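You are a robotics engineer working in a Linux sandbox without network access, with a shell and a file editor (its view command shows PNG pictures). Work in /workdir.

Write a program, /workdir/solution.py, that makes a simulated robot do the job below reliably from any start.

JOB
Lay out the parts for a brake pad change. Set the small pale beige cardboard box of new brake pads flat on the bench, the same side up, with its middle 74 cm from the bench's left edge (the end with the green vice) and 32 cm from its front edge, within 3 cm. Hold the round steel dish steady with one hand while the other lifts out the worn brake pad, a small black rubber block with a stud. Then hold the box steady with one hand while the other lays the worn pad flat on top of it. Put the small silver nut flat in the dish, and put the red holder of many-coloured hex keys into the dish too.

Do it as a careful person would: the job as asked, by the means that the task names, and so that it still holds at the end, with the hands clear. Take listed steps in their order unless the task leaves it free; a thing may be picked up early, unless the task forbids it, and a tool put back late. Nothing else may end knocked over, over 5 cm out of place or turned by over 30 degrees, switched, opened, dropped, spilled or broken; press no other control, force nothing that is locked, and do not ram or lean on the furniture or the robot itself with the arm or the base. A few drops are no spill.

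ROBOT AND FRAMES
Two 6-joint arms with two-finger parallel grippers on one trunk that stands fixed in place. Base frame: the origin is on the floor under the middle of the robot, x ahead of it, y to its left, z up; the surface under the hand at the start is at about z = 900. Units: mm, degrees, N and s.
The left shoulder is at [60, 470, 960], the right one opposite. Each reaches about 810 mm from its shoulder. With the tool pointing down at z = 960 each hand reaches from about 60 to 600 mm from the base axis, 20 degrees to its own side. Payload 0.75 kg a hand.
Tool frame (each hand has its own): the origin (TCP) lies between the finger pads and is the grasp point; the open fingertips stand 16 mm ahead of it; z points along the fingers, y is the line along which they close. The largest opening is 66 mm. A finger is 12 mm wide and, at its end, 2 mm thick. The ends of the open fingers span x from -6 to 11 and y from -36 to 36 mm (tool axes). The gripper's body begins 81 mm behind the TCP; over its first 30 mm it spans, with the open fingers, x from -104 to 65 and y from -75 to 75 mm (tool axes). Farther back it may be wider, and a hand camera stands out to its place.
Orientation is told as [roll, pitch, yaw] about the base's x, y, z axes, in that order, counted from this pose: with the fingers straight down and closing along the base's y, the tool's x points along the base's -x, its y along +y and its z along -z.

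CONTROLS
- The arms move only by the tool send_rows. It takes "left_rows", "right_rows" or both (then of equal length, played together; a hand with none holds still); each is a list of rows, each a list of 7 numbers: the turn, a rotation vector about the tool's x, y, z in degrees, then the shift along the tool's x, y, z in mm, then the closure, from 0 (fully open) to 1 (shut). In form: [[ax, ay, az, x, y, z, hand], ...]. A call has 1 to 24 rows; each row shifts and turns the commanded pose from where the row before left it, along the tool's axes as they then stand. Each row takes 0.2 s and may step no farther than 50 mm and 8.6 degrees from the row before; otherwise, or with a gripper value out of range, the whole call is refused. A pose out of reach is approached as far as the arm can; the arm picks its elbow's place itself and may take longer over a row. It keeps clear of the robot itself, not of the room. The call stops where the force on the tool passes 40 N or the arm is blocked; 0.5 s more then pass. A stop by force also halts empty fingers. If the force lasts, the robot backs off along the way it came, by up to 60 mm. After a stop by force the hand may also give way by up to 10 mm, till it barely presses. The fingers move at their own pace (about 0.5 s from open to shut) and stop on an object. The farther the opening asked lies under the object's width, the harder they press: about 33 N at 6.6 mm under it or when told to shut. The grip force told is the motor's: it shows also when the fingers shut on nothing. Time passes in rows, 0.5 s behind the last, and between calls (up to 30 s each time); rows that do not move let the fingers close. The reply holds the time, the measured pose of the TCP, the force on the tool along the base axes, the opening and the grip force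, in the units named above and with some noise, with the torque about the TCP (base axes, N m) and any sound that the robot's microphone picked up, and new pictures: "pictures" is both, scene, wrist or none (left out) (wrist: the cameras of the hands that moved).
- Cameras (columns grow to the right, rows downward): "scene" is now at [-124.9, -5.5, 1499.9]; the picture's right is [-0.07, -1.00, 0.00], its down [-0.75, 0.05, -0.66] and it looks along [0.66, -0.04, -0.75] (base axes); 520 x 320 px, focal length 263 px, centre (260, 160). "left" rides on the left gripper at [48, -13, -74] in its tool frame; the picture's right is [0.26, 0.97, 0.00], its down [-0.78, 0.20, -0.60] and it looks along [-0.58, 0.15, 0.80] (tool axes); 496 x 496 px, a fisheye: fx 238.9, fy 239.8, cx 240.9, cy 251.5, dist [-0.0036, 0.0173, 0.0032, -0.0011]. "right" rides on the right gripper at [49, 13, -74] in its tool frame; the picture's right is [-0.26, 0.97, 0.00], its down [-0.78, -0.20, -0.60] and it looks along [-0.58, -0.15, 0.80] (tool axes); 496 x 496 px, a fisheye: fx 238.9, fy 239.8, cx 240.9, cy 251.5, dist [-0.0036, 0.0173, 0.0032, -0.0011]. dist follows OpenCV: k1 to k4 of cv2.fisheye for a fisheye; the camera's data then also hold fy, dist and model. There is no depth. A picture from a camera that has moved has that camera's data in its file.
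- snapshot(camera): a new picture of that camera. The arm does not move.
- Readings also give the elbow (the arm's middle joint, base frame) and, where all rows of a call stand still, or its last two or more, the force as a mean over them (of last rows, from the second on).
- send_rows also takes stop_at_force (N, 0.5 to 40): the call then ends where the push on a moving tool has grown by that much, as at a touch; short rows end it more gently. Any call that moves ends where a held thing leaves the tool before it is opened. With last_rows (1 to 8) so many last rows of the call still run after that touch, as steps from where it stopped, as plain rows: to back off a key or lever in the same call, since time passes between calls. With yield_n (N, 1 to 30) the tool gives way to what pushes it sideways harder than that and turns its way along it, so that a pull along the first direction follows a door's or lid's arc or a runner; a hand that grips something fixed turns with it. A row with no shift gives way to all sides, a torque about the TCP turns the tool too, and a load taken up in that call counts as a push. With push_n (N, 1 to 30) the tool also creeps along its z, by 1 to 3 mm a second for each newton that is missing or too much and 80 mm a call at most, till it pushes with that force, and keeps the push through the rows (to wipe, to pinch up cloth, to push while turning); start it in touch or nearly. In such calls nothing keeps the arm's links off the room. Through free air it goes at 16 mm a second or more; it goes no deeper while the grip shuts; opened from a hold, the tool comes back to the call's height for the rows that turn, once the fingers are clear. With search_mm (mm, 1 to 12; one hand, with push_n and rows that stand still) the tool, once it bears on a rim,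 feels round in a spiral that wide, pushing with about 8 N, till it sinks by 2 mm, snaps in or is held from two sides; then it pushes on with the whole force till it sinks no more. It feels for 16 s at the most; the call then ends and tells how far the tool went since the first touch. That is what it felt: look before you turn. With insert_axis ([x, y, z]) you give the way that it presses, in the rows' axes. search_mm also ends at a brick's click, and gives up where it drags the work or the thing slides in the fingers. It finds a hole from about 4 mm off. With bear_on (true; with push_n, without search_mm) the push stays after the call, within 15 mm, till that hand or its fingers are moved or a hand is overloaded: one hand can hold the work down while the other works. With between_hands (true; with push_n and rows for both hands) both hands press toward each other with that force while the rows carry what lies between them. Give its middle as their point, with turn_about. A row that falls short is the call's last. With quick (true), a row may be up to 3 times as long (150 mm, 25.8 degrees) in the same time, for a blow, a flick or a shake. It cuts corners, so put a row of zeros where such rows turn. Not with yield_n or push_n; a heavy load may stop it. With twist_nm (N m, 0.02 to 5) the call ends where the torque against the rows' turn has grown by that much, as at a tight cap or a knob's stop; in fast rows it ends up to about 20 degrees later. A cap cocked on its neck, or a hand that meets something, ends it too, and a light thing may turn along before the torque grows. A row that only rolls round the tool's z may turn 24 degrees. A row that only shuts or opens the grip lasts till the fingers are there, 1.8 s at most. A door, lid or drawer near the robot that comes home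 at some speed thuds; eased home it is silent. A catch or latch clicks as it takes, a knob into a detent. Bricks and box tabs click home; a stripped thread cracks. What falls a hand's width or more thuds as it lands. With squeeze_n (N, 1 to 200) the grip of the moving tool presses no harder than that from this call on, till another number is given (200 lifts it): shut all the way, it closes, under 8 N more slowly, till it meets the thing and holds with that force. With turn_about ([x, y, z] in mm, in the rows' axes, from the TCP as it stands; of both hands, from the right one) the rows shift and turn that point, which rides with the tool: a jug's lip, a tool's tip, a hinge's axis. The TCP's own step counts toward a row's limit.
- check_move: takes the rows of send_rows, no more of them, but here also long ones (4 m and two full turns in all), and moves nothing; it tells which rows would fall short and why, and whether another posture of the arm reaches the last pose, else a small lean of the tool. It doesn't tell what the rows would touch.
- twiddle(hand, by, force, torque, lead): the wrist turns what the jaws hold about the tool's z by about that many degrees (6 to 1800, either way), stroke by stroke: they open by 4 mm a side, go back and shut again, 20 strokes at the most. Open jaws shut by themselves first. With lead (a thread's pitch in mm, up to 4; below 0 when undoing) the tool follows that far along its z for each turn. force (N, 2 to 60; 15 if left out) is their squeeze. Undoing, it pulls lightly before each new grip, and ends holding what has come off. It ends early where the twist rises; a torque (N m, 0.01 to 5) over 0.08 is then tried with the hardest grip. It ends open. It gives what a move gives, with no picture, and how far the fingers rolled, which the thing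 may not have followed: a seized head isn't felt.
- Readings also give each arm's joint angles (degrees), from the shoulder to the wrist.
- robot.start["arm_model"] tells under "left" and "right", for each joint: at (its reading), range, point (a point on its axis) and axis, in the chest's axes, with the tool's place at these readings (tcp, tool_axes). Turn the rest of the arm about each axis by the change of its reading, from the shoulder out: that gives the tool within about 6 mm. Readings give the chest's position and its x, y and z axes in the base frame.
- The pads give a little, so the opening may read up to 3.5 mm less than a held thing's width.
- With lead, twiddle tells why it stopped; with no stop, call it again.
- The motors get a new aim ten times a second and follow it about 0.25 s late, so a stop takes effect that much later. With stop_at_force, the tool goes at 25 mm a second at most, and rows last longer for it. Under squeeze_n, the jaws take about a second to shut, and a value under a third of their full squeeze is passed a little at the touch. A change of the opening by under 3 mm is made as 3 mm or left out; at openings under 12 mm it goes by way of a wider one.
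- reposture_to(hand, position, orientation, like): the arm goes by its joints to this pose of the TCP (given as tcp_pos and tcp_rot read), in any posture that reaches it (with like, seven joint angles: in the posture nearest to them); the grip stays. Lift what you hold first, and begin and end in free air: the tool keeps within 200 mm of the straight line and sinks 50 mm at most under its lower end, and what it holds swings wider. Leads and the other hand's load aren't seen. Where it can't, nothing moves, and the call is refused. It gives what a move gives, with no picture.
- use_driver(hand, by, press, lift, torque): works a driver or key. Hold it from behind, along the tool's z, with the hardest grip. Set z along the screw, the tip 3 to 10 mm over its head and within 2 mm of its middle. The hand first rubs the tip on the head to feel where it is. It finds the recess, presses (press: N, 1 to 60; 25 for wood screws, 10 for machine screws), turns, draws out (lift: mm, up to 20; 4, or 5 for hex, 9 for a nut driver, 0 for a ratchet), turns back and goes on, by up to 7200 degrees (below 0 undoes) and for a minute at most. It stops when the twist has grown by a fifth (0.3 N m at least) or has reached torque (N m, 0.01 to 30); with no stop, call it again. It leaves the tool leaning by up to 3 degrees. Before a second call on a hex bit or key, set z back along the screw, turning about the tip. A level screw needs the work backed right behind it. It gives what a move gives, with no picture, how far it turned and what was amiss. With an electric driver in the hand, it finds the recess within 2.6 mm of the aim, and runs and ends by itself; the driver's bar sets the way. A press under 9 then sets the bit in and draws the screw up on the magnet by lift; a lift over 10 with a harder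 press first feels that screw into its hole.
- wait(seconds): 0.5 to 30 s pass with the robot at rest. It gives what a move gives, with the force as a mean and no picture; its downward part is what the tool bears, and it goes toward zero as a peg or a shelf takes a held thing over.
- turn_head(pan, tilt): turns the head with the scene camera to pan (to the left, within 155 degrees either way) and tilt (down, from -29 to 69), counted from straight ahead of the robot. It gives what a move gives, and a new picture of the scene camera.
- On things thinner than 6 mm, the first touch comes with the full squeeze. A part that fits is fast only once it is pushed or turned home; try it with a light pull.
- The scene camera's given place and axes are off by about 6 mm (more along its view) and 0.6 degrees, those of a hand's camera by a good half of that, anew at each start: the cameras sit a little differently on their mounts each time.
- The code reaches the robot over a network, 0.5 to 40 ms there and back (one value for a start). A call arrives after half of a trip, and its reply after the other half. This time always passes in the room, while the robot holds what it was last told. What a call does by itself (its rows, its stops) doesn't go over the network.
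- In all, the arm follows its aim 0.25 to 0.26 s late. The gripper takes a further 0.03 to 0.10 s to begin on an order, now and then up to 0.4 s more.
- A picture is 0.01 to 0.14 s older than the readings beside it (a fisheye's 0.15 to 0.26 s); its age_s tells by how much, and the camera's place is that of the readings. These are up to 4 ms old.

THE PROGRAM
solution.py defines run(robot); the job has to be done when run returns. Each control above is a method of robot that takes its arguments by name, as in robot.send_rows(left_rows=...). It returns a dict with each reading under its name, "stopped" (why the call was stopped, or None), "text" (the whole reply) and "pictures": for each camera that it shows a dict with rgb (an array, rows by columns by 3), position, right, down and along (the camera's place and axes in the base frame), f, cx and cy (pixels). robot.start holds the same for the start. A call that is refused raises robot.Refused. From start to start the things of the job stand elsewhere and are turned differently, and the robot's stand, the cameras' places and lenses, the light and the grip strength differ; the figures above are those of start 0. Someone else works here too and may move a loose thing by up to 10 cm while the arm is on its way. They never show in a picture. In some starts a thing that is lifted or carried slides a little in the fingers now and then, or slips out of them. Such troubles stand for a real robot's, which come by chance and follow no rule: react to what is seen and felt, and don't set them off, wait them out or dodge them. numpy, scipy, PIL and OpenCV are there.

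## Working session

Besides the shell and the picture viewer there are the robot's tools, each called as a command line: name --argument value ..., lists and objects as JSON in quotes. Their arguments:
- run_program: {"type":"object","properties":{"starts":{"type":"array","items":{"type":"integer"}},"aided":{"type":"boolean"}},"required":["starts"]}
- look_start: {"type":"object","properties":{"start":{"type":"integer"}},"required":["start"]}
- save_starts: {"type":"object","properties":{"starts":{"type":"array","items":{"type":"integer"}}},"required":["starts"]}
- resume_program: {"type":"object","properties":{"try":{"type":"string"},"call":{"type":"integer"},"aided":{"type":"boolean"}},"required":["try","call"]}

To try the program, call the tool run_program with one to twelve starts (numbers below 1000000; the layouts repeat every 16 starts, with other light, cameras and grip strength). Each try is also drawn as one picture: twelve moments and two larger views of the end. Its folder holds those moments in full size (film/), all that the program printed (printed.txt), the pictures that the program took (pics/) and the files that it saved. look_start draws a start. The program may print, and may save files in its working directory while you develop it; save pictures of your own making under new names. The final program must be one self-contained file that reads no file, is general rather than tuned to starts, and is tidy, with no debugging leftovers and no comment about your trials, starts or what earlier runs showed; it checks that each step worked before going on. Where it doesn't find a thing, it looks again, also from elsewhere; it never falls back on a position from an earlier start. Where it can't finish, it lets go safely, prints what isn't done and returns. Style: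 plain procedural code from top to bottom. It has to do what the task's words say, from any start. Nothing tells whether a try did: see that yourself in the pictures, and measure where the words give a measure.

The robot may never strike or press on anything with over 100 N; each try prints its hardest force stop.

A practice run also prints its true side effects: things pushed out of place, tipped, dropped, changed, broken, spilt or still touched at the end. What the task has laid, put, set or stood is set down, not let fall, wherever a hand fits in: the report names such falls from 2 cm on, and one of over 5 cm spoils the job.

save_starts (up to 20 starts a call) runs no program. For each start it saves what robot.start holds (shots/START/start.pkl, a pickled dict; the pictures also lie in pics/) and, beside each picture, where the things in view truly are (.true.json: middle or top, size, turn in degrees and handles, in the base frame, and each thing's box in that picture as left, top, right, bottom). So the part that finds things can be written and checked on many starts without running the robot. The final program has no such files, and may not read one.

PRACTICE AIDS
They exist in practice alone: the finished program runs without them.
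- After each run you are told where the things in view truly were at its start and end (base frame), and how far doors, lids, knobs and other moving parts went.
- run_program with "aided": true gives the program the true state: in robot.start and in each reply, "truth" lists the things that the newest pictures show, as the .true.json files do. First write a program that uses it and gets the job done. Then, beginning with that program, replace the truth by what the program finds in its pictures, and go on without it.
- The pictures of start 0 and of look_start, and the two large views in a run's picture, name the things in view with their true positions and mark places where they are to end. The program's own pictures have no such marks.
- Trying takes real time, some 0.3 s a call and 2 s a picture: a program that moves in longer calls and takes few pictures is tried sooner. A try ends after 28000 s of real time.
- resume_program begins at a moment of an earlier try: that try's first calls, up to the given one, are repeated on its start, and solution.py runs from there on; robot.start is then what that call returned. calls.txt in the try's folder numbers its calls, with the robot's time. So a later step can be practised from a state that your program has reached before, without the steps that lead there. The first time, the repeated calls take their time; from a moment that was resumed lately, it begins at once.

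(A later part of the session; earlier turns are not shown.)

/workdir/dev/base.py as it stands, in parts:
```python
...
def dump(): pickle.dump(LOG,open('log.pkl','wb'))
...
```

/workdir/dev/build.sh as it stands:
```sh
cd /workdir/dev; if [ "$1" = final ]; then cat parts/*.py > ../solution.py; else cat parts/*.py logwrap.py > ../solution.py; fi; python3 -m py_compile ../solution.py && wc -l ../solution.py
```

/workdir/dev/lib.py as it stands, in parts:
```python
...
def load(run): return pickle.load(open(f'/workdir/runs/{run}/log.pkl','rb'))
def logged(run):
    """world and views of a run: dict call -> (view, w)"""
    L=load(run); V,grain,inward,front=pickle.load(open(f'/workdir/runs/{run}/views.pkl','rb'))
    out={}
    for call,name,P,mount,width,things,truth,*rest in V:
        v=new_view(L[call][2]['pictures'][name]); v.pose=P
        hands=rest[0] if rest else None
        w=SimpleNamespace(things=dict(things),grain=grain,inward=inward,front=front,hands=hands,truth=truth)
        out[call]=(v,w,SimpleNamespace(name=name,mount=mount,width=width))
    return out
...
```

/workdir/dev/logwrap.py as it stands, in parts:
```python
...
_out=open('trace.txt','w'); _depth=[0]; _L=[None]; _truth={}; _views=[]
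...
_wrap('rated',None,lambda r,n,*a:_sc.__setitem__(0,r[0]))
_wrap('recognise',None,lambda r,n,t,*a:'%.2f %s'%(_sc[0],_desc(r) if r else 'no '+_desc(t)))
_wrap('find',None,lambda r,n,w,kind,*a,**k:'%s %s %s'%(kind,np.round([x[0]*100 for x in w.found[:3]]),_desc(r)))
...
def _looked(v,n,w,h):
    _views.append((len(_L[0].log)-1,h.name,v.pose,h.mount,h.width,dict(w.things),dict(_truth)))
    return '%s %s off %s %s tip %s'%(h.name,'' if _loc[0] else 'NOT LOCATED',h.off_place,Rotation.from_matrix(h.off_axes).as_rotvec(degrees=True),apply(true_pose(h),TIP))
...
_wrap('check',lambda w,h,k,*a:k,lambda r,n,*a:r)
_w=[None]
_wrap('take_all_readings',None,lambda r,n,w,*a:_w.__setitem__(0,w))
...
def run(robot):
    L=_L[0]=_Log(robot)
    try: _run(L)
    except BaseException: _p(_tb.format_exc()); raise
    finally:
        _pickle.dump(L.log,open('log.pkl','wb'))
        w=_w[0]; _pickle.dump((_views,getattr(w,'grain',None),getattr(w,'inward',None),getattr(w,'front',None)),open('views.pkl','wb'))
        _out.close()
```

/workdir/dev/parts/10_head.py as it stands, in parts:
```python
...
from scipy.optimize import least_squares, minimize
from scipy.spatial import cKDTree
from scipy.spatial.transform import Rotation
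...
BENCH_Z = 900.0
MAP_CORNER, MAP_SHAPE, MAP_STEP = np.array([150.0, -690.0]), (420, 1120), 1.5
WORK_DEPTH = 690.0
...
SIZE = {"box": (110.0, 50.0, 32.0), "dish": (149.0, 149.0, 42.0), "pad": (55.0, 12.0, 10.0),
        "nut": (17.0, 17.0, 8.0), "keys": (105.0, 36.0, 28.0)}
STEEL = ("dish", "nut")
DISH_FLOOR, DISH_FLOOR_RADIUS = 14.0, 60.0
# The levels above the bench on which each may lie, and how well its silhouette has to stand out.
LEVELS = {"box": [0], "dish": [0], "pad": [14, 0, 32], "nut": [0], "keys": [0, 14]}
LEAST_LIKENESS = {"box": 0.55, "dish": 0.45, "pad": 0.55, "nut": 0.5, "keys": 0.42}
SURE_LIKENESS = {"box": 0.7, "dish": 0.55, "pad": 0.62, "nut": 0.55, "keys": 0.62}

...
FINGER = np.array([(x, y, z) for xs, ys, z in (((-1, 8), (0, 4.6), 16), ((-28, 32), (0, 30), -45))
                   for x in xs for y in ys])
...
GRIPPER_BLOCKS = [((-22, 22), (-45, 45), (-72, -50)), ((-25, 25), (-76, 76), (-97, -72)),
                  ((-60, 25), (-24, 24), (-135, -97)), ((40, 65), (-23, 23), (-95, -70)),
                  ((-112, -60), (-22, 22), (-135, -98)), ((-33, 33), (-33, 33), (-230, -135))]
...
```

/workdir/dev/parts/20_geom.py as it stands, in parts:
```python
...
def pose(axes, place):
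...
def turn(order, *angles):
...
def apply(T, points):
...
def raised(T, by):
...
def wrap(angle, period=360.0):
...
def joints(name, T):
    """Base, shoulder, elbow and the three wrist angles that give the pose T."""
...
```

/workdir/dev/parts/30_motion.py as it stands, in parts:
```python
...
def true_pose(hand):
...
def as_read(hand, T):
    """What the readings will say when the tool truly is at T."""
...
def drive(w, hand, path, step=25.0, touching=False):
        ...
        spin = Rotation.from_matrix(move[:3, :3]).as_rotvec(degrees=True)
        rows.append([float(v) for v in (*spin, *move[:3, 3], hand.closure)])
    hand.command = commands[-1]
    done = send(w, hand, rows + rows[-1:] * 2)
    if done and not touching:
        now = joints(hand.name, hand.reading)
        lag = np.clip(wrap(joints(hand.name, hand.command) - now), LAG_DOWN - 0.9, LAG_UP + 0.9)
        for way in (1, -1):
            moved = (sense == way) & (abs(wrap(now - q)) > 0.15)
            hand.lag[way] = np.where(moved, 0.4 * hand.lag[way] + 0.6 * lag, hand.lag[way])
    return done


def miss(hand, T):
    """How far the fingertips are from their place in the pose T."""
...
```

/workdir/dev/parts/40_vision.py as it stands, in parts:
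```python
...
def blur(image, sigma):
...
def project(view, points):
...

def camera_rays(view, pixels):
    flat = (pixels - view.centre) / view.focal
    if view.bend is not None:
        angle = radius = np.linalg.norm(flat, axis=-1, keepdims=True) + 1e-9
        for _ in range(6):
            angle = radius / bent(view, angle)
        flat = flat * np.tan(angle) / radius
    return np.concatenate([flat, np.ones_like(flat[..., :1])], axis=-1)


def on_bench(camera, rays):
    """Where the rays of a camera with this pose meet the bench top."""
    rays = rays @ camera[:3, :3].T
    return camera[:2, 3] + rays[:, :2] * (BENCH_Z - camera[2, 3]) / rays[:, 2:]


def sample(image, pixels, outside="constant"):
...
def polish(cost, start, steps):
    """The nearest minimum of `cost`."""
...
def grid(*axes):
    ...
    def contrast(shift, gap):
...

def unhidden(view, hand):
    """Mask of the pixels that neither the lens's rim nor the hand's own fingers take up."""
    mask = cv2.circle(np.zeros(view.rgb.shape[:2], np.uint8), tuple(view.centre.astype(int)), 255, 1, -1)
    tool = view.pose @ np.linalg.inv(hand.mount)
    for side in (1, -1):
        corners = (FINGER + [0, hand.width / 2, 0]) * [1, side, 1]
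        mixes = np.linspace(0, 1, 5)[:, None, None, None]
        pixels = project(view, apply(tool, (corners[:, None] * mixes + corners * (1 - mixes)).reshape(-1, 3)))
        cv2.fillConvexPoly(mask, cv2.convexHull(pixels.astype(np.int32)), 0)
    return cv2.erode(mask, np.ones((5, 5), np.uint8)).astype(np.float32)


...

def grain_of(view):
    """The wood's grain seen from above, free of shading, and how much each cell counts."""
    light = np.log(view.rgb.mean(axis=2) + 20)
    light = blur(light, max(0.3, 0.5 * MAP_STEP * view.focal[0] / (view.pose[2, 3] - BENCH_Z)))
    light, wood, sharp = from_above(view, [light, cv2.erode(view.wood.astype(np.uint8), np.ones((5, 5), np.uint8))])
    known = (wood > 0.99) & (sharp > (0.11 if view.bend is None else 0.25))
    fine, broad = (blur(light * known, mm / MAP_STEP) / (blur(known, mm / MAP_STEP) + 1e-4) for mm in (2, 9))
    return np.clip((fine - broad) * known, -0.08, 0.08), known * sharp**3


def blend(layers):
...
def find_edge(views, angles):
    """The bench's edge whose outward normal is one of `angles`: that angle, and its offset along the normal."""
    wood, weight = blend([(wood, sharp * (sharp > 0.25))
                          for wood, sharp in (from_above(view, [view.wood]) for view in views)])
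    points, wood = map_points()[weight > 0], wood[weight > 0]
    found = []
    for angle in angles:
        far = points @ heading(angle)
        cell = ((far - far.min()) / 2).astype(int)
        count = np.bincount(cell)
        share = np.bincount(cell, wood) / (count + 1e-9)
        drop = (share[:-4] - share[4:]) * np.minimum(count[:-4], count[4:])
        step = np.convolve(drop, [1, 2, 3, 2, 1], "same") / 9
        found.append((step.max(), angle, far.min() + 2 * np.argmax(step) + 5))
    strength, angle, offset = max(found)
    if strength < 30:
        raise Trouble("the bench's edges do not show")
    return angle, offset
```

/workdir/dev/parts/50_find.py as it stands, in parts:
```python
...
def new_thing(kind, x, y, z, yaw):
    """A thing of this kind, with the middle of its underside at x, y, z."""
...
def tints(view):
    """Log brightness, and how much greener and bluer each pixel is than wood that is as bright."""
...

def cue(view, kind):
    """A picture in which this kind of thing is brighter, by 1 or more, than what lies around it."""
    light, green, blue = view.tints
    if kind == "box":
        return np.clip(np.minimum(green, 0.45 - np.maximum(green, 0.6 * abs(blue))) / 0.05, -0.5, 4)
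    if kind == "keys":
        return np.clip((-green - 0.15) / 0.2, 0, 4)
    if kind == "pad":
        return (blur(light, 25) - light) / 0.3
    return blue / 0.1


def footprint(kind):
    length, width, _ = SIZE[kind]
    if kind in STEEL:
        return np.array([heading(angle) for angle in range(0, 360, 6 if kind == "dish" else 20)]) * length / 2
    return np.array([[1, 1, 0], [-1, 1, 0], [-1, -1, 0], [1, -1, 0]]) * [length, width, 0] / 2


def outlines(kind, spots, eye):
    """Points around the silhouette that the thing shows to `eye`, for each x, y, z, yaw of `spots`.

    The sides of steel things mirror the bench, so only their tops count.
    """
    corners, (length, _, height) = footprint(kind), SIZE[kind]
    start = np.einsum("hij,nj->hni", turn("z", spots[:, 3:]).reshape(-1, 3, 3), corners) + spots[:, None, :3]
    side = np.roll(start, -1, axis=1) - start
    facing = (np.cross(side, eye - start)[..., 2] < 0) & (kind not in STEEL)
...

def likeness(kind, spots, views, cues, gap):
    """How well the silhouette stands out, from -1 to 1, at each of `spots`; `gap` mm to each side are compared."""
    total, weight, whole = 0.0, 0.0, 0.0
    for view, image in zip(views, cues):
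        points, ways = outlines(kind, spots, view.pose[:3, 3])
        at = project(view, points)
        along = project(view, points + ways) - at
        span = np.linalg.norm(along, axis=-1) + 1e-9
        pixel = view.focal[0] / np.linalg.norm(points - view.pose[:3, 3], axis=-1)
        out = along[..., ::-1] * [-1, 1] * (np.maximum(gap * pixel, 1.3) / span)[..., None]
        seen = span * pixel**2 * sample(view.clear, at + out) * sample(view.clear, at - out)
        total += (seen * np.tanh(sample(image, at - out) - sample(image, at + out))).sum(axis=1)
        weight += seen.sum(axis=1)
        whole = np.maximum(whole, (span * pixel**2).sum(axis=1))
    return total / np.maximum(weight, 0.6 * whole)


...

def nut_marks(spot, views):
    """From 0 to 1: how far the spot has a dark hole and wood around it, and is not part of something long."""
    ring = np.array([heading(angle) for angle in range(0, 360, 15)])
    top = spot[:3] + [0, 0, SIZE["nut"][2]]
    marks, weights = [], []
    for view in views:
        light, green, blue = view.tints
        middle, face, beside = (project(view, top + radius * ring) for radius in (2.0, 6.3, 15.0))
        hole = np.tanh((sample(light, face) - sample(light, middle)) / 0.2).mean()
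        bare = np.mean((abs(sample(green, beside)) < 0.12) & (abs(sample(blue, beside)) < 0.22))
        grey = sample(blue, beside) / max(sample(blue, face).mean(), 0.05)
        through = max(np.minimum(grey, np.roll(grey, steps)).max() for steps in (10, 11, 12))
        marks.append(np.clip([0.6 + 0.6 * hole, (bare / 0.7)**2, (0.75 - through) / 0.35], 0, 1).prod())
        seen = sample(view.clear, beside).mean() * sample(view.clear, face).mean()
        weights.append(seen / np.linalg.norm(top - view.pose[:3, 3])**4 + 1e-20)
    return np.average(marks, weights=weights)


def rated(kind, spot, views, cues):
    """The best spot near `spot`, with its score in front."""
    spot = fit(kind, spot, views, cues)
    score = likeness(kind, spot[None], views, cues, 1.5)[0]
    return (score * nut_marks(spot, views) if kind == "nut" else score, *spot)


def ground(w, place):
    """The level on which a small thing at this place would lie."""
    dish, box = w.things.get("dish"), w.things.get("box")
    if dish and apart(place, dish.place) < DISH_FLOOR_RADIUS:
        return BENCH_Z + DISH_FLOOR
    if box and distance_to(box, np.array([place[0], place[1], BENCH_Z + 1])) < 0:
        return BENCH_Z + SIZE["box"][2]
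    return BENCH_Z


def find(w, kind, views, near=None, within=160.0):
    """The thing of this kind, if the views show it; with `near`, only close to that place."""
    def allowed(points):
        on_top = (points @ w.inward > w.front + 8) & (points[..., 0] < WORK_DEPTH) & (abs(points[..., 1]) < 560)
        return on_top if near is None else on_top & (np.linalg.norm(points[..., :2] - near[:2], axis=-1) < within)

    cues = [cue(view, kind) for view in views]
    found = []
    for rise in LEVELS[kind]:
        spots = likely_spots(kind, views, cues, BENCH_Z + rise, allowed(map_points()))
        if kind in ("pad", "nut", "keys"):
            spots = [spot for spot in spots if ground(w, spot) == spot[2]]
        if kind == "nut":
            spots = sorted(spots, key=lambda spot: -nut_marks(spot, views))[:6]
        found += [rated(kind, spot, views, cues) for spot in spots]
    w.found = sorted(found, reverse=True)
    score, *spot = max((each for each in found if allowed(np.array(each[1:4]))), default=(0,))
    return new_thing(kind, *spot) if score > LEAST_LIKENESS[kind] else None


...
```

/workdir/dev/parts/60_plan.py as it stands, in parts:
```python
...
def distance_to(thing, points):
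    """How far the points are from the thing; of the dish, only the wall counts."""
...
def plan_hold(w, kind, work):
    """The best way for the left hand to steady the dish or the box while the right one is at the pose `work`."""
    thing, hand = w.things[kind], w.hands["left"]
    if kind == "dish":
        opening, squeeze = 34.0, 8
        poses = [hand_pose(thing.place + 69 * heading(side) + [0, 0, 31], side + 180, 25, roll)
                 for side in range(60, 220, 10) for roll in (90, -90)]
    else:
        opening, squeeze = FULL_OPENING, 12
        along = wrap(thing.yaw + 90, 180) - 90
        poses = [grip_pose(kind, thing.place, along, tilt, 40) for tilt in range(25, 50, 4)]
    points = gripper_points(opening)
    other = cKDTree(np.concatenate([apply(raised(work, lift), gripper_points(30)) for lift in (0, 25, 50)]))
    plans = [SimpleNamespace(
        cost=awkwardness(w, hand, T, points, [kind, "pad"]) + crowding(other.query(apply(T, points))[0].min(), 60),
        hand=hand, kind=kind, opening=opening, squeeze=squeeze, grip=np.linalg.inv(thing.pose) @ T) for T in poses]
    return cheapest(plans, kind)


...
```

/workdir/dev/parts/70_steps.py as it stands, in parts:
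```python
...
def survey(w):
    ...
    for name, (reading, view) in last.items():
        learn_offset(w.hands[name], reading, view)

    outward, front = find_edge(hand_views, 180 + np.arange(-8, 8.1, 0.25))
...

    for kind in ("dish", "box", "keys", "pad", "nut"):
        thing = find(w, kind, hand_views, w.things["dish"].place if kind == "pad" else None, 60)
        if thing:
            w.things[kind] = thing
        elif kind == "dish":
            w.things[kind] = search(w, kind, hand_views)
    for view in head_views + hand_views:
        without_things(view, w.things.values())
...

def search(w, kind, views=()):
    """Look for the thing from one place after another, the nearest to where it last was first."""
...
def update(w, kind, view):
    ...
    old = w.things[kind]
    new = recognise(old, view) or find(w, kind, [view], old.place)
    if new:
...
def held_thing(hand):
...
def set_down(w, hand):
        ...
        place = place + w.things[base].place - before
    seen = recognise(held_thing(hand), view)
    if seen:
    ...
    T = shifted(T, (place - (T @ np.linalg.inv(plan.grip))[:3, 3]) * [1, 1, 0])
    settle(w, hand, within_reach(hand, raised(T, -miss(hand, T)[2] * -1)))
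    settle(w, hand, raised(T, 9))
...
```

View /tmp/m.png

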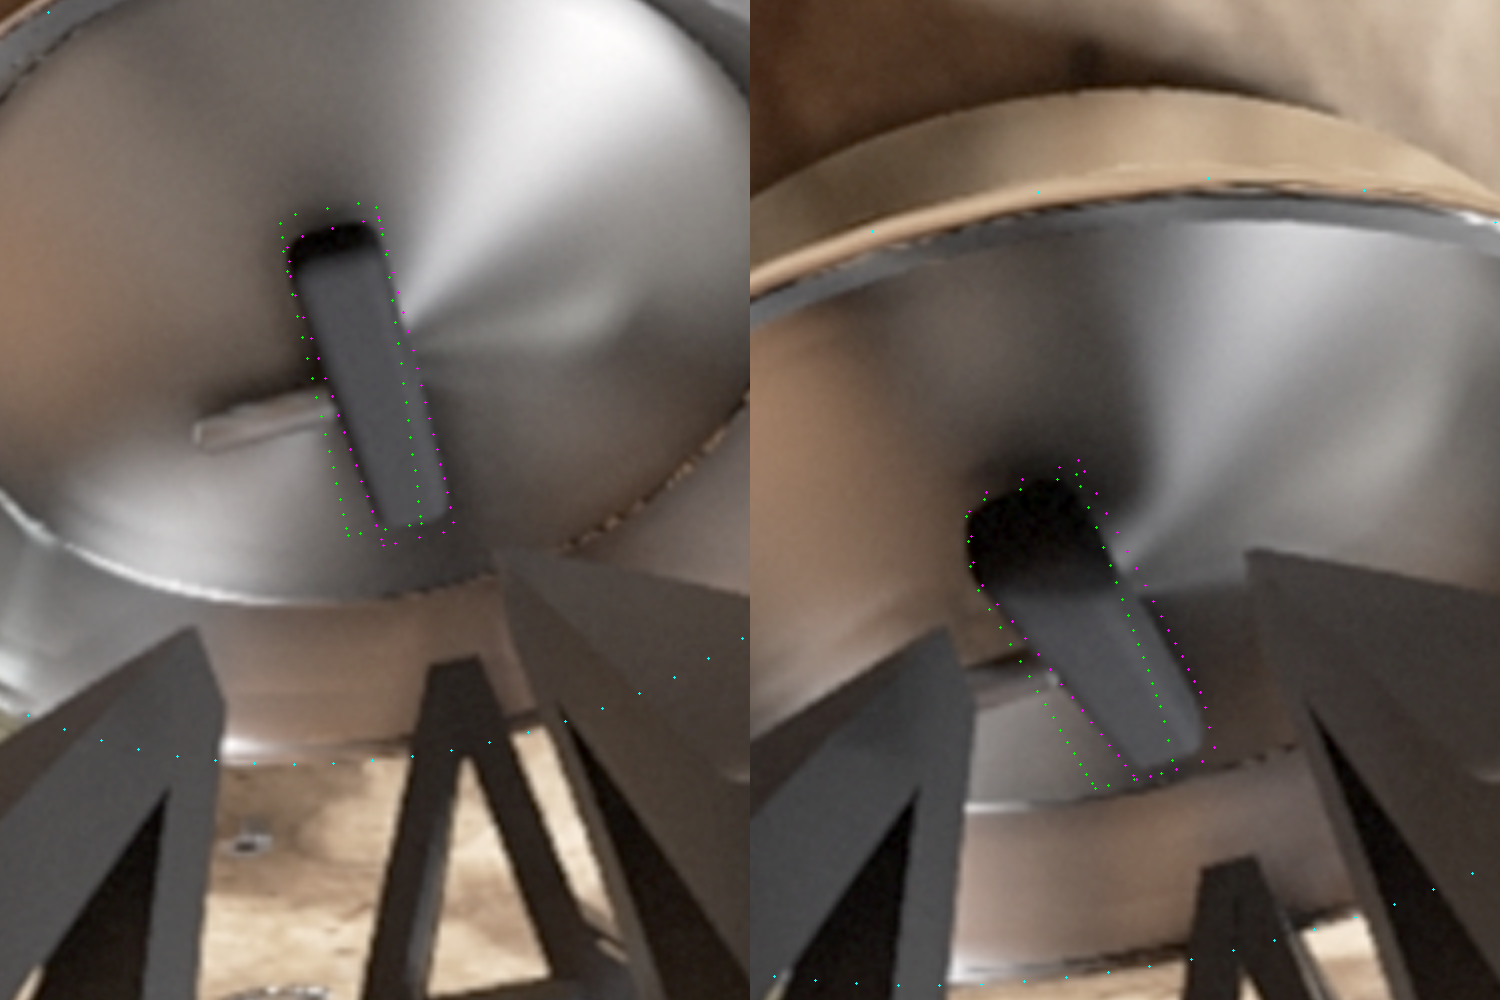

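```bash
cd /workdir/dev; cp -r parts /tmp/parts_v1; python3 - <<'E'
import re
def sub(f,a,b,n=1):
    s=open('parts/'+f).read(); assert s.count(a)>=1,(f,a); open('parts/'+f,'w').write(s.replace(a,b) if n==0 else s.replace(a,b,n))
def cut(f,a,b,new):
    s=open('parts/'+f).read(); i=s.index(a); j=s.index(b,i) if b else len(s); open('parts/'+f,'w').write(s[:i]+new+s[j:])
cut('40_vision.py','def camera_rays','def on_bench','')
cut('40_vision.py','def unhidden','def grain_of','''def covered(view, clouds):
    """Mask of the pixels that these convex clouds of points take up."""
    mask = np.zeros(view.rgb.shape[:2], np.uint8)
    for cloud in clouds:
        corners = cloud[ConvexHull(cloud).simplices]
        points = np.concatenate([corners * part + np.roll(corners, 1, axis=1) * (1 - part) for part in (0, 0.3, 0.7)])
        points = points[(points - view.pose[:3, 3]) @ view.pose[:3, 2] > 0]
        if len(points):
            cv2.fillConvexPoly(mask, cv2.convexHull(np.int32(project(view, points))), 1)
    return cv2.dilate(mask, np.ones((5, 5), np.uint8)) > 0


def unhidden(w, hand, view):
    """Mask of the pixels that neither the lens's rim nor a gripper takes up."""
    clouds = []
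    for each in w.hands.values():
        parts = [(FINGER + [0, each.width / 2, 0]) * [1, side, 1] for side in (1, -1)]
        if each is not hand:
            parts += [grid(*block) for block in GRIPPER_BLOCKS]
        clouds += [apply(true_pose(each), part) for part in parts]
    lens = cv2.circle(np.zeros(view.rgb.shape[:2], np.float32), tuple(view.centre.astype(int)), 253, 1, -1)
    return lens * ~covered(view, clouds)


# ---------------------------------------------------------------- the map of the bench

@functools.lru_cache(16)
def map_points(z=BENCH_Z, thinning=1):
    xs, ys = (MAP_CORNER[k] + MAP_STEP * np.arange((thinning - 1) / 2, MAP_SHAPE[k], thinning) for k in (0, 1))
    return grid(xs, ys, [z]).reshape(len(xs), len(ys), 3)


def from_above(view, images, z=BENCH_Z):
    """The view's `images` laid on the level z, and how sharp each cell is (1 at 1 mm a pixel)."""
    points = map_points(z, 4)
    sharp = (view.pose[2, 3] - z) * view.focal[0] / ((points - view.pose[:3, 3])**2).sum(axis=-1)
    pixels, sharp = (cv2.resize(np.float32(each), MAP_SHAPE[::-1]) for each in (project(view, points), sharp))
    laid = [cv2.remap(np.asarray(image, np.float32), pixels, None, cv2.INTER_LINEAR) for image in (*images, view.clear)]
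    return *laid[:-1], laid[-1] * sharp


''')
sub('10_head.py','import cKDTree','import ConvexHull, cKDTree')
cut('50_find.py','def cue','def footprint','''def cue(view, kind):
    """A picture in which this kind of thing is brighter, by 1 or more, than what lies around it."""
    light, green, blue = view.tints
    if kind == "box":
        return np.clip(np.minimum(green, 0.45 - np.maximum(green, 0.6 * abs(blue))) / 0.05, -0.5, 4)
    if kind == "keys":
        return np.clip((-green - 0.15) / 0.2, 0, 4)
    if kind == "pad":
        return (blur(light, 25) - light) / 0.3
    return blue / 0.1


def solid(thing):
    """The corners of the thing, with a small margin."""
    corners = footprint(thing.kind)[::4 if thing.kind == "dish" else 1] * 1.05
    return apply(thing.pose, np.concatenate([corners, corners + [0, 0, SIZE[thing.kind][2]]]))


def sights(w, views, kind, z):
    """The views, made ready for finding this kind of thing on the level z."""
    base = BASE_AT.get(round(z - BENCH_Z))
    others = [solid(thing) for thing in w.things.values() if thing.kind not in (kind, base)]
    return [SimpleNamespace(**{**vars(view), "cue": cue(view, kind), "clear": view.clear * ~covered(view, others),
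                               "on_steel": base == "dish" and kind != "keys"}) for view in views]


''')
cut('50_find.py','def likeness','def nut_marks','''def contrast(view, inside, outside):
    """How much the cue steps up from the pixels `outside` to those `inside`. On smooth steel any sharp step counts."""
    step = sample(view.cue, inside) - sample(view.cue, outside)
    if view.on_steel:
        steps = [(sample(tint, inside) - sample(tint, outside)) / usual for tint, usual in zip(view.tints, EDGE_TINTS)]
        step = 0.2 * step + np.linalg.norm(steps, axis=0) - 0.3
    return np.tanh(step)


def likeness(kind, spots, views, gap):
    """How well the silhouette stands out, from -1 to 1, at each of `spots`; `gap` mm to each side are compared."""
    total, weight, whole = 0.0, 0.0, 0.0
    for view in views:
        points, ways = outlines(kind, spots, view.pose[:3, 3])
        at = project(view, points)
        along = project(view, points + ways) - at
        span = np.linalg.norm(along, axis=-1) + 1e-9
        pixel = view.focal[0] / np.linalg.norm(points - view.pose[:3, 3], axis=-1)
        out = along[..., ::-1] * [-1, 1] * (np.maximum(gap * pixel, 1.3) / span)[..., None]
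        seen = span * pixel**2 * sample(view.clear, at + out) * sample(view.clear, at - out)
        total += (seen * contrast(view, at - out, at + out)).sum(axis=1)
        weight += seen.sum(axis=1)
        whole = np.maximum(whole, (span * pixel**2).sum(axis=1))
    return total / np.maximum(weight, 0.6 * whole)


def likely_spots(kind, views, z, allowed):
    """Rough places and turns at which the cues, seen from above, have the thing's outline."""
    length, _, height = SIZE[kind]
    level, soft = (z + height, 1.0) if kind in STEEL else (z + 0.7 * height, 0.1 * height)
    layers = []
    for view in views:
        image, sharp = from_above(view, [view.cue], level)
        if kind == "keys":
            image = cv2.morphologyEx(image, cv2.MORPH_CLOSE, cv2.getStructuringElement(cv2.MORPH_ELLIPSE, (29, 29)))
        slope = np.array(np.gradient(blur(image, soft))) * 2.5 * soft
        slope *= cv2.erode(np.uint8(sharp > 0.2), np.ones((5, 5))) / np.sqrt(1 + (slope**2).sum(axis=0))
        layers.append((slope, sharp**3))
    slope, _ = blend(layers)
    inflow = -np.float32(np.gradient(slope[0], axis=0) + np.gradient(slope[1], axis=1))
    half = round(0.6 * length / MAP_STEP) + 2
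    yaws = [0] if kind in STEEL else np.arange(0, 180, 10)
    fits = []
    for yaw in yaws:
        corners = (footprint(kind) @ turn("z", yaw).T)[:, 1::-1] / MAP_STEP + half
        inside = cv2.fillConvexPoly(np.zeros((2 * half + 1,) * 2, np.float32), np.int32(corners.round()), 1)
        fits.append(cv2.filter2D(inflow, -1, inside))
    best = np.where(allowed, np.max(fits, axis=0), 0)
    peaks = (best > 0) & (best == cv2.dilate(best, np.ones((15, 15))))
    spots = np.column_stack([map_points(z)[peaks], np.take(yaws, np.argmax(fits, axis=0)[peaks])])
    return spots[np.argsort(-best[peaks])[:25 if kind == "nut" else 5]]


def fit(kind, spot, views):
    """The spot near `spot`, on its level, at which the silhouette stands out best."""
    step = 1.0 if kind in STEEL else SIZE[kind][2] / 6
    around = np.arange(-3, 4) * step
    spots = spot + grid(around, around, [0], [0] if kind in STEEL else [-10, -5, 0, 5, 10])
    spot = spots[np.argmax(likeness(kind, spots, views, max(step, 2)))]
    for gap in (2.5, 0.8) if step > 2 else (0.8,):
        flat = polish(lambda at: -likeness(kind, np.insert(at, 2, spot[2])[None], views, gap)[0],
                      spot[[0, 1, 3]], [gap + 1, gap + 1, 5])
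        spot = np.insert(flat, 2, spot[2])
    return spot * [1, 1, 1, kind not in STEEL]


''')
cut('50_find.py','def rated','def ground','''def rated(kind, spot, views):
    """The best spot near `spot`, with its score in front."""
    spot = fit(kind, spot, views)
    score = likeness(kind, spot[None], views, 1.5)[0]
    return (score * nut_marks(spot, views) if kind == "nut" and not views[0].on_steel else score, *spot)


''')
cut('50_find.py','    cues = [cue(view, kind)',None,'''    found = []
    for rise in LEVELS[kind]:
        ready = sights(w, views, kind, BENCH_Z + rise)
        spots = likely_spots(kind, ready, BENCH_Z + rise, allowed(map_points()))
        if kind in ("pad", "nut", "keys"):
            spots = [spot for spot in spots if ground(w, spot) == spot[2]]
        if kind == "nut":
            spots = sorted(spots, key=lambda spot: -nut_marks(spot, ready))[:6]
        found += [rated(kind, spot, ready) for spot in spots]
    w.found = sorted(found, reverse=True)
    score, *spot = max((each for each in found if allowed(np.array(each[1:4]))), default=(0,))
    return new_thing(kind, *spot) if score > LEAST_LIKENESS[kind] else None


def recognise(w, thing, view):
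    """The thing as the view shows it, if it is within a few millimetres of where it is thought to be."""
    ready = sights(w, [view], thing.kind, thing.place[2])
    score, *spot = rated(thing.kind, np.append(thing.place, thing.yaw), ready)
    return new_thing(thing.kind, *spot) if score > SURE_LIKENESS[thing.kind] else None


def without_things(view, things):
    """Keep the things out of what counts as the bench's grain in this view."""
    view.wood &= ~covered(view, [solid(thing) for thing in things])
''')
sub('10_head.py','LEAST_LIKENESS =','BASE_AT = {14: "dish", 32: "box"}\nEDGE_TINTS = (0.2, 0.06, 0.1)\nLEAST_LIKENESS =')
sub('70_steps.py','unhidden(view, hand)','unhidden(w, hand, view)')
sub('70_steps.py','recognise(old, view)','recognise(w, old, view)')
sub('70_steps.py','recognise(held_thing(hand), view)','recognise(w, held_thing(hand), view)')
sub('70_steps.py','raised(T, -miss(hand, T)[2] * -1)','raised(T, miss(hand, T)[2])')
sub('60_plan.py','side + 180, 25, roll','side + 180, 20, roll')
sub('30_motion.py','''            moved = (sense == way) & (abs(wrap(now - q)) > 0.15)
            hand.lag[way] = np.where(moved, 0.4 * hand.lag[way] + 0.6 * lag, hand.lag[way])''','''            learnt = np.where(abs(wrap(now - q)) > 0.15, 0.4 * hand.lag[way] + 0.6 * lag,
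                              hand.lag[way] + way * np.clip(way * (lag - hand.lag[way]), 0, 0.4))
            hand.lag[way] = np.where(sense == way, learnt, hand.lag[way])''')
s=open('logwrap.py').read()
s=s.replace("lambda r,n,t,*a:'%.2f","lambda r,n,w,t,*a:'%.2f")
s=s.replace("dict(_truth)))","dict(_truth),{k:SimpleNamespace(name=k,reading=x.reading,off_axes=x.off_axes,off_place=x.off_place,width=x.width,load=x.load and (x.load.kind,x.load.grip)) for k,x in w.hands.items()}))")
s=s.replace("_w=[None]","""_moves=[]; _drive=drive
def drive(w,h,path,*a,**k):
    q0=joints(h.name,h.reading); c0=joints(h.name,h.command); lag={s:v.copy() for s,v in h.lag.items()}
    r=_drive(w,h,path,*a,**k)
    _moves.append(dict(call=len(_L[0].log)-1,hand=h.name,q0=q0,c0=c0,path=[joints(h.name,as_read(h,T)) for T in path],q=joints(h.name,h.reading),c=joints(h.name,h.command),lag=lag,ok=r,touch=k.get('touching'),load=h.load and h.load.kind,miss=miss(h,path[-1])))
    return r
_w=[None]""")
s=s.replace("        _out.close()","        _pickle.dump(_moves,open('moves.pkl','wb')); _out.close()")
open('logwrap.py','w').write(s)
s=open('lib.py').read()
s=s.replace("""        out[call]=(v,w,SimpleNamespace(name=name,mount=mount,width=width))""","""        if not hands:
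            T=P@np.linalg.inv(mount); w.hands={name:SimpleNamespace(name=name,reading=T,off_axes=np.eye(3),off_place=np.zeros(3),width=width)}
        h=w.hands[name]; h.mount=mount; v.clear=unhidden(w,h,v); v.tints=tints(v)
        out[call]=(v,w,h)""")
open('lib.py','w').write(s)
E
cat > g1.py <<'E'
from lib import *
import time
V=logged('010_start0'); ims=[]
for c in (57,60,64,71,79,83,86,96):
    v,w,h=V[c]; p=new_thing('pad',423,-24,914,86)
    t=time.time(); s=rated('pad',np.append(p.place,p.yaw),sights(w,[v],'pad',914)); t1=time.time()-t
    f=find(w,'pad',[v],p.place); print(c,np.array(s),'%.1f %.1f'%(t1,time.time()-t),np.array(w.found[:3]).round(2).tolist())
E
python3 g1.py
```

```text
57 [  0.99 422.45 -23.92 914.    90.17] 0.1 9.2 [[0.99, 422.45, -23.92, 914.0, 90.2], [0.26, 345.19, 46.59, 900.0, 80.45], [0.22, 527.48, 16.5, 900.0, 134.53]]
60 [  1.   422.32 -24.13 914.    89.95] 0.1 9.0 [[1.0, 422.32, -24.12, 914.0, 89.98], [0.75, 423.22, -46.94, 914.0, 93.38], [0.33, 503.86, 33.64, 900.0, 111.87]]
64 [  1.   422.71 -24.28 914.    90.18] 0.1 7.8 [[1.0, 422.71, -24.27, 914.0, 90.18], [0.74, 423.79, -42.57, 914.0, 92.34], [0.5, 526.53, 93.7, 932.0, 37.38]]
71 [  0.95 422.12 -23.82 914.    88.67] 0.1 10.0 [[0.94, 422.33, -21.67, 914.0, 89.09], [0.88, 450.23, 178.13, 900.0, 71.51], [0.44, 577.31, 6.01, 900.0, 12.58]]
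79 [  0.98 423.39 -19.84 914.    89.95] 0.1 8.8 [[0.9, 409.86, -63.6, 914.0, 59.22], [0.37, 440.18, -101.33, 900.0, 1.53], [0.33, 458.79, -93.19, 900.0, 25.62]]
83 [  0.34 427.27 -26.6  914.    98.23] 0.1 7.9 [[0.65, 439.41, -3.77, 914.0, 101.56], [0.39, 537.24, -87.59, 900.0, 117.68], [0.36, 544.7, -102.99, 900.0, 125.07]]
86 [  0. 418. -29. 914.  76.] 0.1 7.8 [[0.83, 459.51, 151.09, 900.0, 67.76], [0.57, 577.36, 7.03, 900.0, 14.13], [0.27, 567.47, -87.86, 900.0, 121.49]]
96 [  0.98 422.67 -22.97 914.    89.92] 0.1 8.2 [[0.81, 433.21, 125.64, 900.0, 83.06], [0.72, 453.0, 124.43, 900.0, 71.83], [0.58, 475.76, 120.84, 900.0, 59.73]]
```

```bash
cd /workdir/dev; cat > ed.py <<'E'
def sub(f,a,b,n=1):
    f=f if '/' in f or f=='logwrap.py' else 'parts/'+f
    s=open(f).read(); assert s.count(a)>=1,(f,a); open(f,'w').write(s.replace(a,b) if n==0 else s.replace(a,b,n))
def cut(f,a,b,new):
    f=f if '/' in f or f=='logwrap.py' else 'parts/'+f
    s=open(f).read(); i=s.index(a); j=s.index(b,i+1) if b else len(s); open(f,'w').write(s[:i]+new+s[j:])
E
python3 - <<'E'
from ed import *
cut('50_find.py','def likely_spots','def fit','''def likely_spots(kind, views, z, allowed):
    """Rough places and turns at which the cues, seen from above, have the thing's outline."""
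    length, _, height = SIZE[kind]
    level, soft = (z + height, 1.0) if kind in STEEL else (z + 0.7 * height, 0.1 * height)
    half = round(0.6 * length / MAP_STEP) + 2
    window = tuple(slice(max(0, cells.min() - half), cells.max() + half) for cells in np.nonzero(allowed))
    layers = []
    for view in views:
        image, sharp = (each[window] for each in from_above(view, [view.cue], level))
        if kind == "keys":
            image = cv2.morphologyEx(image, cv2.MORPH_CLOSE, cv2.getStructuringElement(cv2.MORPH_ELLIPSE, (29, 29)))
        slope = np.array(np.gradient(blur(image, soft))) * 2.5 * soft
        slope *= cv2.erode(np.uint8(sharp > 0.2), np.ones((5, 5))) / np.sqrt(1 + (slope**2).sum(axis=0))
        layers.append((slope, sharp**3))
    slope, _ = blend(layers)
    inflow = -np.float32(np.gradient(slope[0], axis=0) + np.gradient(slope[1], axis=1))
    best, best_yaw = np.zeros_like(inflow), np.zeros_like(inflow)
    for yaw in [0] if kind in STEEL else range(0, 180, 10):
        corners = (footprint(kind) @ turn("z", yaw).T)[:, 1::-1] / MAP_STEP + half
        inside = cv2.fillConvexPoly(np.zeros((2 * half + 1,) * 2, np.float32), np.int32(corners.round()), 1)
        fits = cv2.filter2D(inflow, -1, inside) * allowed[window]
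        best_yaw[fits > best] = yaw
        best = np.maximum(best, fits)
    peaks = (best > 0) & (best == cv2.dilate(best, np.ones((15, 15))))
    spots = np.column_stack([map_points(z)[window][peaks], best_yaw[peaks]])[np.argsort(-best[peaks])]
    if kind == "nut":
        return sorted(spots[:25], key=lambda spot: -nut_marks(spot, views))[:6]
    return spots[:5]


def likely_spots_in(dish, kind, views):
    """The same on the dish's floor, by trying every place and turn."""
    length = SIZE[kind][0]
    steps = np.arange(-DISH_FLOOR_RADIUS, DISH_FLOOR_RADIUS, 2.0 if kind == "nut" else 3.0)
    spots = grid(steps, steps, [DISH_FLOOR], [0] if kind == "nut" else np.arange(0, 180, 10))
    ends = length / 2 * np.column_stack([np.cos(np.radians(spots[:, 3])), np.sin(np.radians(spots[:, 3]))])
    if kind == "nut":
        farthest = np.linalg.norm(spots[:, :2], axis=1) + length / 2
    else:
        farthest = np.maximum(*(np.linalg.norm(spots[:, :2] + way * ends, axis=1) for way in (1, -1)))
    spots = spots[farthest < DISH_FLOOR_RADIUS + 3] + np.append(dish.place, 0)
    return spots[np.argsort(-likeness(kind, spots, views, 2.0))[:4]]


''')
cut('50_find.py','def ground','def recognise','''def ground(w, points):
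    """The level on which a small thing at these places would lie."""
    dish, box = w.things.get("dish"), w.things.get("box")
    level = np.full(points.shape[:-1], BENCH_Z)
    if dish:
        level += DISH_FLOOR * (np.linalg.norm(points[..., :2] - dish.place[:2], axis=-1) < SIZE["dish"][0] / 2 - 8)
    if box:
        level += SIZE["box"][2] * (distance_to(box, points * [1, 1, 0] + [0, 0, box.place[2] + 1]) < 0)
    return level


def find(w, kind, views, near=None, within=160.0):
    """The thing of this kind, if the views show it; with `near`, only close to that place."""
    def allowed(points):
        fits = (points @ w.inward > w.front + 8) & (points[..., 0] < WORK_DEPTH) & (abs(points[..., 1]) < 560)
        if kind not in BASE_AT.values():
            fits &= ground(w, points) == points[..., 2]
        return fits if near is None else fits & (np.linalg.norm(points[..., :2] - near[:2], axis=-1) < within)

    found = []
    for rise in LEVELS[kind]:
        cells = allowed(map_points(BENCH_Z + rise))
        if cells.any():
            ready = sights(w, views, kind, BENCH_Z + rise)
            if ready[0].on_steel:
                spots = likely_spots_in(w.things["dish"], kind, ready)
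            else:
                spots = likely_spots(kind, ready, BENCH_Z + rise, cells)
            found += [rated(kind, spot, ready) for spot in spots]
    w.found = sorted(found, reverse=True)
    score, *spot = max((each for each in found if allowed(np.array(each[1:4]))), default=(0,))
    return new_thing(kind, *spot) if score > LEAST_LIKENESS[kind] else None


''')
sub('10_head.py','"nut": [0]','"nut": [0, 14]')
sub('10_head.py','"pad": 0.55, "nut": 0.5,','"pad": 0.7, "nut": 0.5,')
sub('10_head.py','"pad": 0.62, "nut": 0.55,','"pad": 0.75, "nut": 0.55,')
sub('70_steps.py','''    for kind in ("dish", "box", "keys", "pad", "nut"):
        thing = find(w, kind, hand_views, w.things["dish"].place if kind == "pad" else None, 60)
        if thing:
            w.things[kind] = thing
        elif kind == "dish":
            w.things[kind] = search(w, kind, hand_views)
''','''    for kind in ("dish", "box", "keys", "pad", "nut"):
        thing = find(w, kind, hand_views, w.things["dish"].place if kind == "pad" else None, 60)
        if thing:
            w.things[kind] = thing
''')
sub('10_head.py','"nut": [0, 14]','"nut": [0]')
E
python3 g1.py; sh build.sh
```

```text
57 [  0.99 422.45 -23.92 914.    90.17] 0.1 4.9 [[0.99, 422.44, -23.91, 914.0, 90.17], [0.99, 422.43, -23.92, 914.0, 90.15], [0.99, 422.46, -23.92, 914.0, 90.2]]
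60 [  1.   422.32 -24.13 914.    89.95] 0.1 5.3 [[1.0, 422.33, -24.11, 914.0, 89.96], [1.0, 422.32, -24.13, 914.0, 89.95], [1.0, 422.33, -24.13, 914.0, 89.94]]
64 [  1.   422.71 -24.28 914.    90.18] 0.1 6.0 [[1.0, 422.71, -24.27, 914.0, 90.16], [1.0, 422.72, -24.27, 914.0, 90.18], [1.0, 422.73, -24.28, 914.0, 90.16]]
71 [  0.95 422.12 -23.82 914.    88.67] 0.1 4.8 [[0.95, 422.22, -22.11, 914.0, 88.17], [0.94, 422.07, -22.76, 914.0, 88.12], [0.94, 422.31, -21.66, 914.0, 89.04]]
79 [  0.98 423.39 -19.84 914.    89.95] 0.1 3.9 [[0.98, 423.4, -19.81, 914.0, 89.94], [0.98, 423.39, -19.83, 914.0, 89.95], [0.98, 423.4, -19.83, 914.0, 89.93]]
83 [  0.34 427.27 -26.6  914.    98.23] 0.1 3.8 [[0.59, 439.03, -0.66, 914.0, 96.43], [0.58, 449.76, -31.06, 914.0, -6.33], [0.57, 450.15, -30.67, 914.0, 176.18]]
86 [  0. 418. -29. 914.  76.] 0.1 3.8 [[0.83, 459.51, 151.09, 900.0, 67.76], [0.57, 577.36, 7.03, 900.0, 14.13], [0.52, 464.38, -57.06, 914.0, 54.75]]
96 [  0.98 422.67 -22.97 914.    89.92] 0.1 2.9 [[0.98, 422.68, -22.99, 914.0, 89.92], [0.98, 422.69, -22.98, 914.0, 89.9], [0.98, 422.68, -22.97, 914.0, 89.97]]
1293 ../solution.py
```

run_program --starts '[0]' --aided true

```text
start 0: the program ran to its end; ended at 400 s after 202 calls; force stops 0; side effects: none; picture: runs/011_start0/film.png
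truly, at the start (base frame, mm): brake pad box middle [390.0, 223.0, 916.0], turned -90.0 degrees; service bench top top [680.0, -100.0, 900.0], turned -90.0 degrees; steel parts dish middle [420.0, -20.0, 921.0], turned -90.0 degrees; worn brake block middle [430.0, -20.0, 919.0], turned -90.0 degrees; nut middle [504.0, 166.0, 904.0], turned 13.0 degrees; hex key set middle [502.0, -220.0, 914.0], turned 77.0 degrees; sponge middle [350.0, -500.0, 916.0]
truly, at the end (base frame, mm): brake pad box middle [552.0, 70.0, 916.0], turned -84.0 degrees; service bench top top [680.0, -100.0, 900.0], turned -90.0 degrees; steel parts dish middle [421.0, -20.0, 921.0], turned -90.0 degrees; worn brake block middle [566.0, 41.0, 937.0], turned -129.0 degrees; nut middle [445.0, -64.0, 918.0], turned 5.0 degrees; hex key set middle [428.0, -19.0, 928.0], turned -5.0 degrees; sponge middle [350.0, -500.0, 916.0]; bolt middle [350.0, -600.0, 909.0], turned -90.0 degrees; small sprocket middle [580.0, 430.0, 901.0], turned -90.0 degrees; inflator chuck middle [577.0, -386.0, 911.0], turned 90.0 degrees; axle nut spanner middle [573.0, -514.0, 903.0], turned -28.0 degrees; large sprocket middle [600.0, 540.0, 901.0], turned -90.0 degrees; gauge zero key middle [675.0, -427.0, 1087.0], slid to -0.0 (shut 0.0, open 2.0); inflator hose middle [655.0, -285.0, 907.0]; bearing block middle [690.0, 540.0, 928.0], turned -90.0 degrees; chain guard plate middle [570.0, -741.0, 906.0], turned -90.0 degrees
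truly, parts that move: gauge zero key slides from 0 (shut) to 2 (open) mm: -0 at the start, -0 to -0 on the way, -0 at the end; vice jaw slides from 0 (shut) to 70 (open) mm: 44 at the start, 44 to 44 on the way, 44 at the end; cleaner start key slides from 0 (shut) to 2 (open) mm: -0 at the start, -0 to -0 on the way, -0 at the end; cleaner time dial turns from -50 (shut) to 50 (open) degrees: -50 at the start, -50 to -50 on the way, -50 at the end; inflator start key slides from 0 (shut) to 2 (open) mm: -0 at the start, -0 to -0 on the way, -0 at the end; inflator plus key slides from 0 (shut) to 2 (open) mm: -0 at the start, -0 to -0 on the way, -0 at the end; inflator minus key slides from 0 (shut) to 2 (open) mm: -0 at the start, -0 to -0 on the way, -0 at the end; spare drill battery release button slides from 0 (shut) to 3 (open) mm: -0 at the start, -0 to -0 on the way, -0 at the end
```

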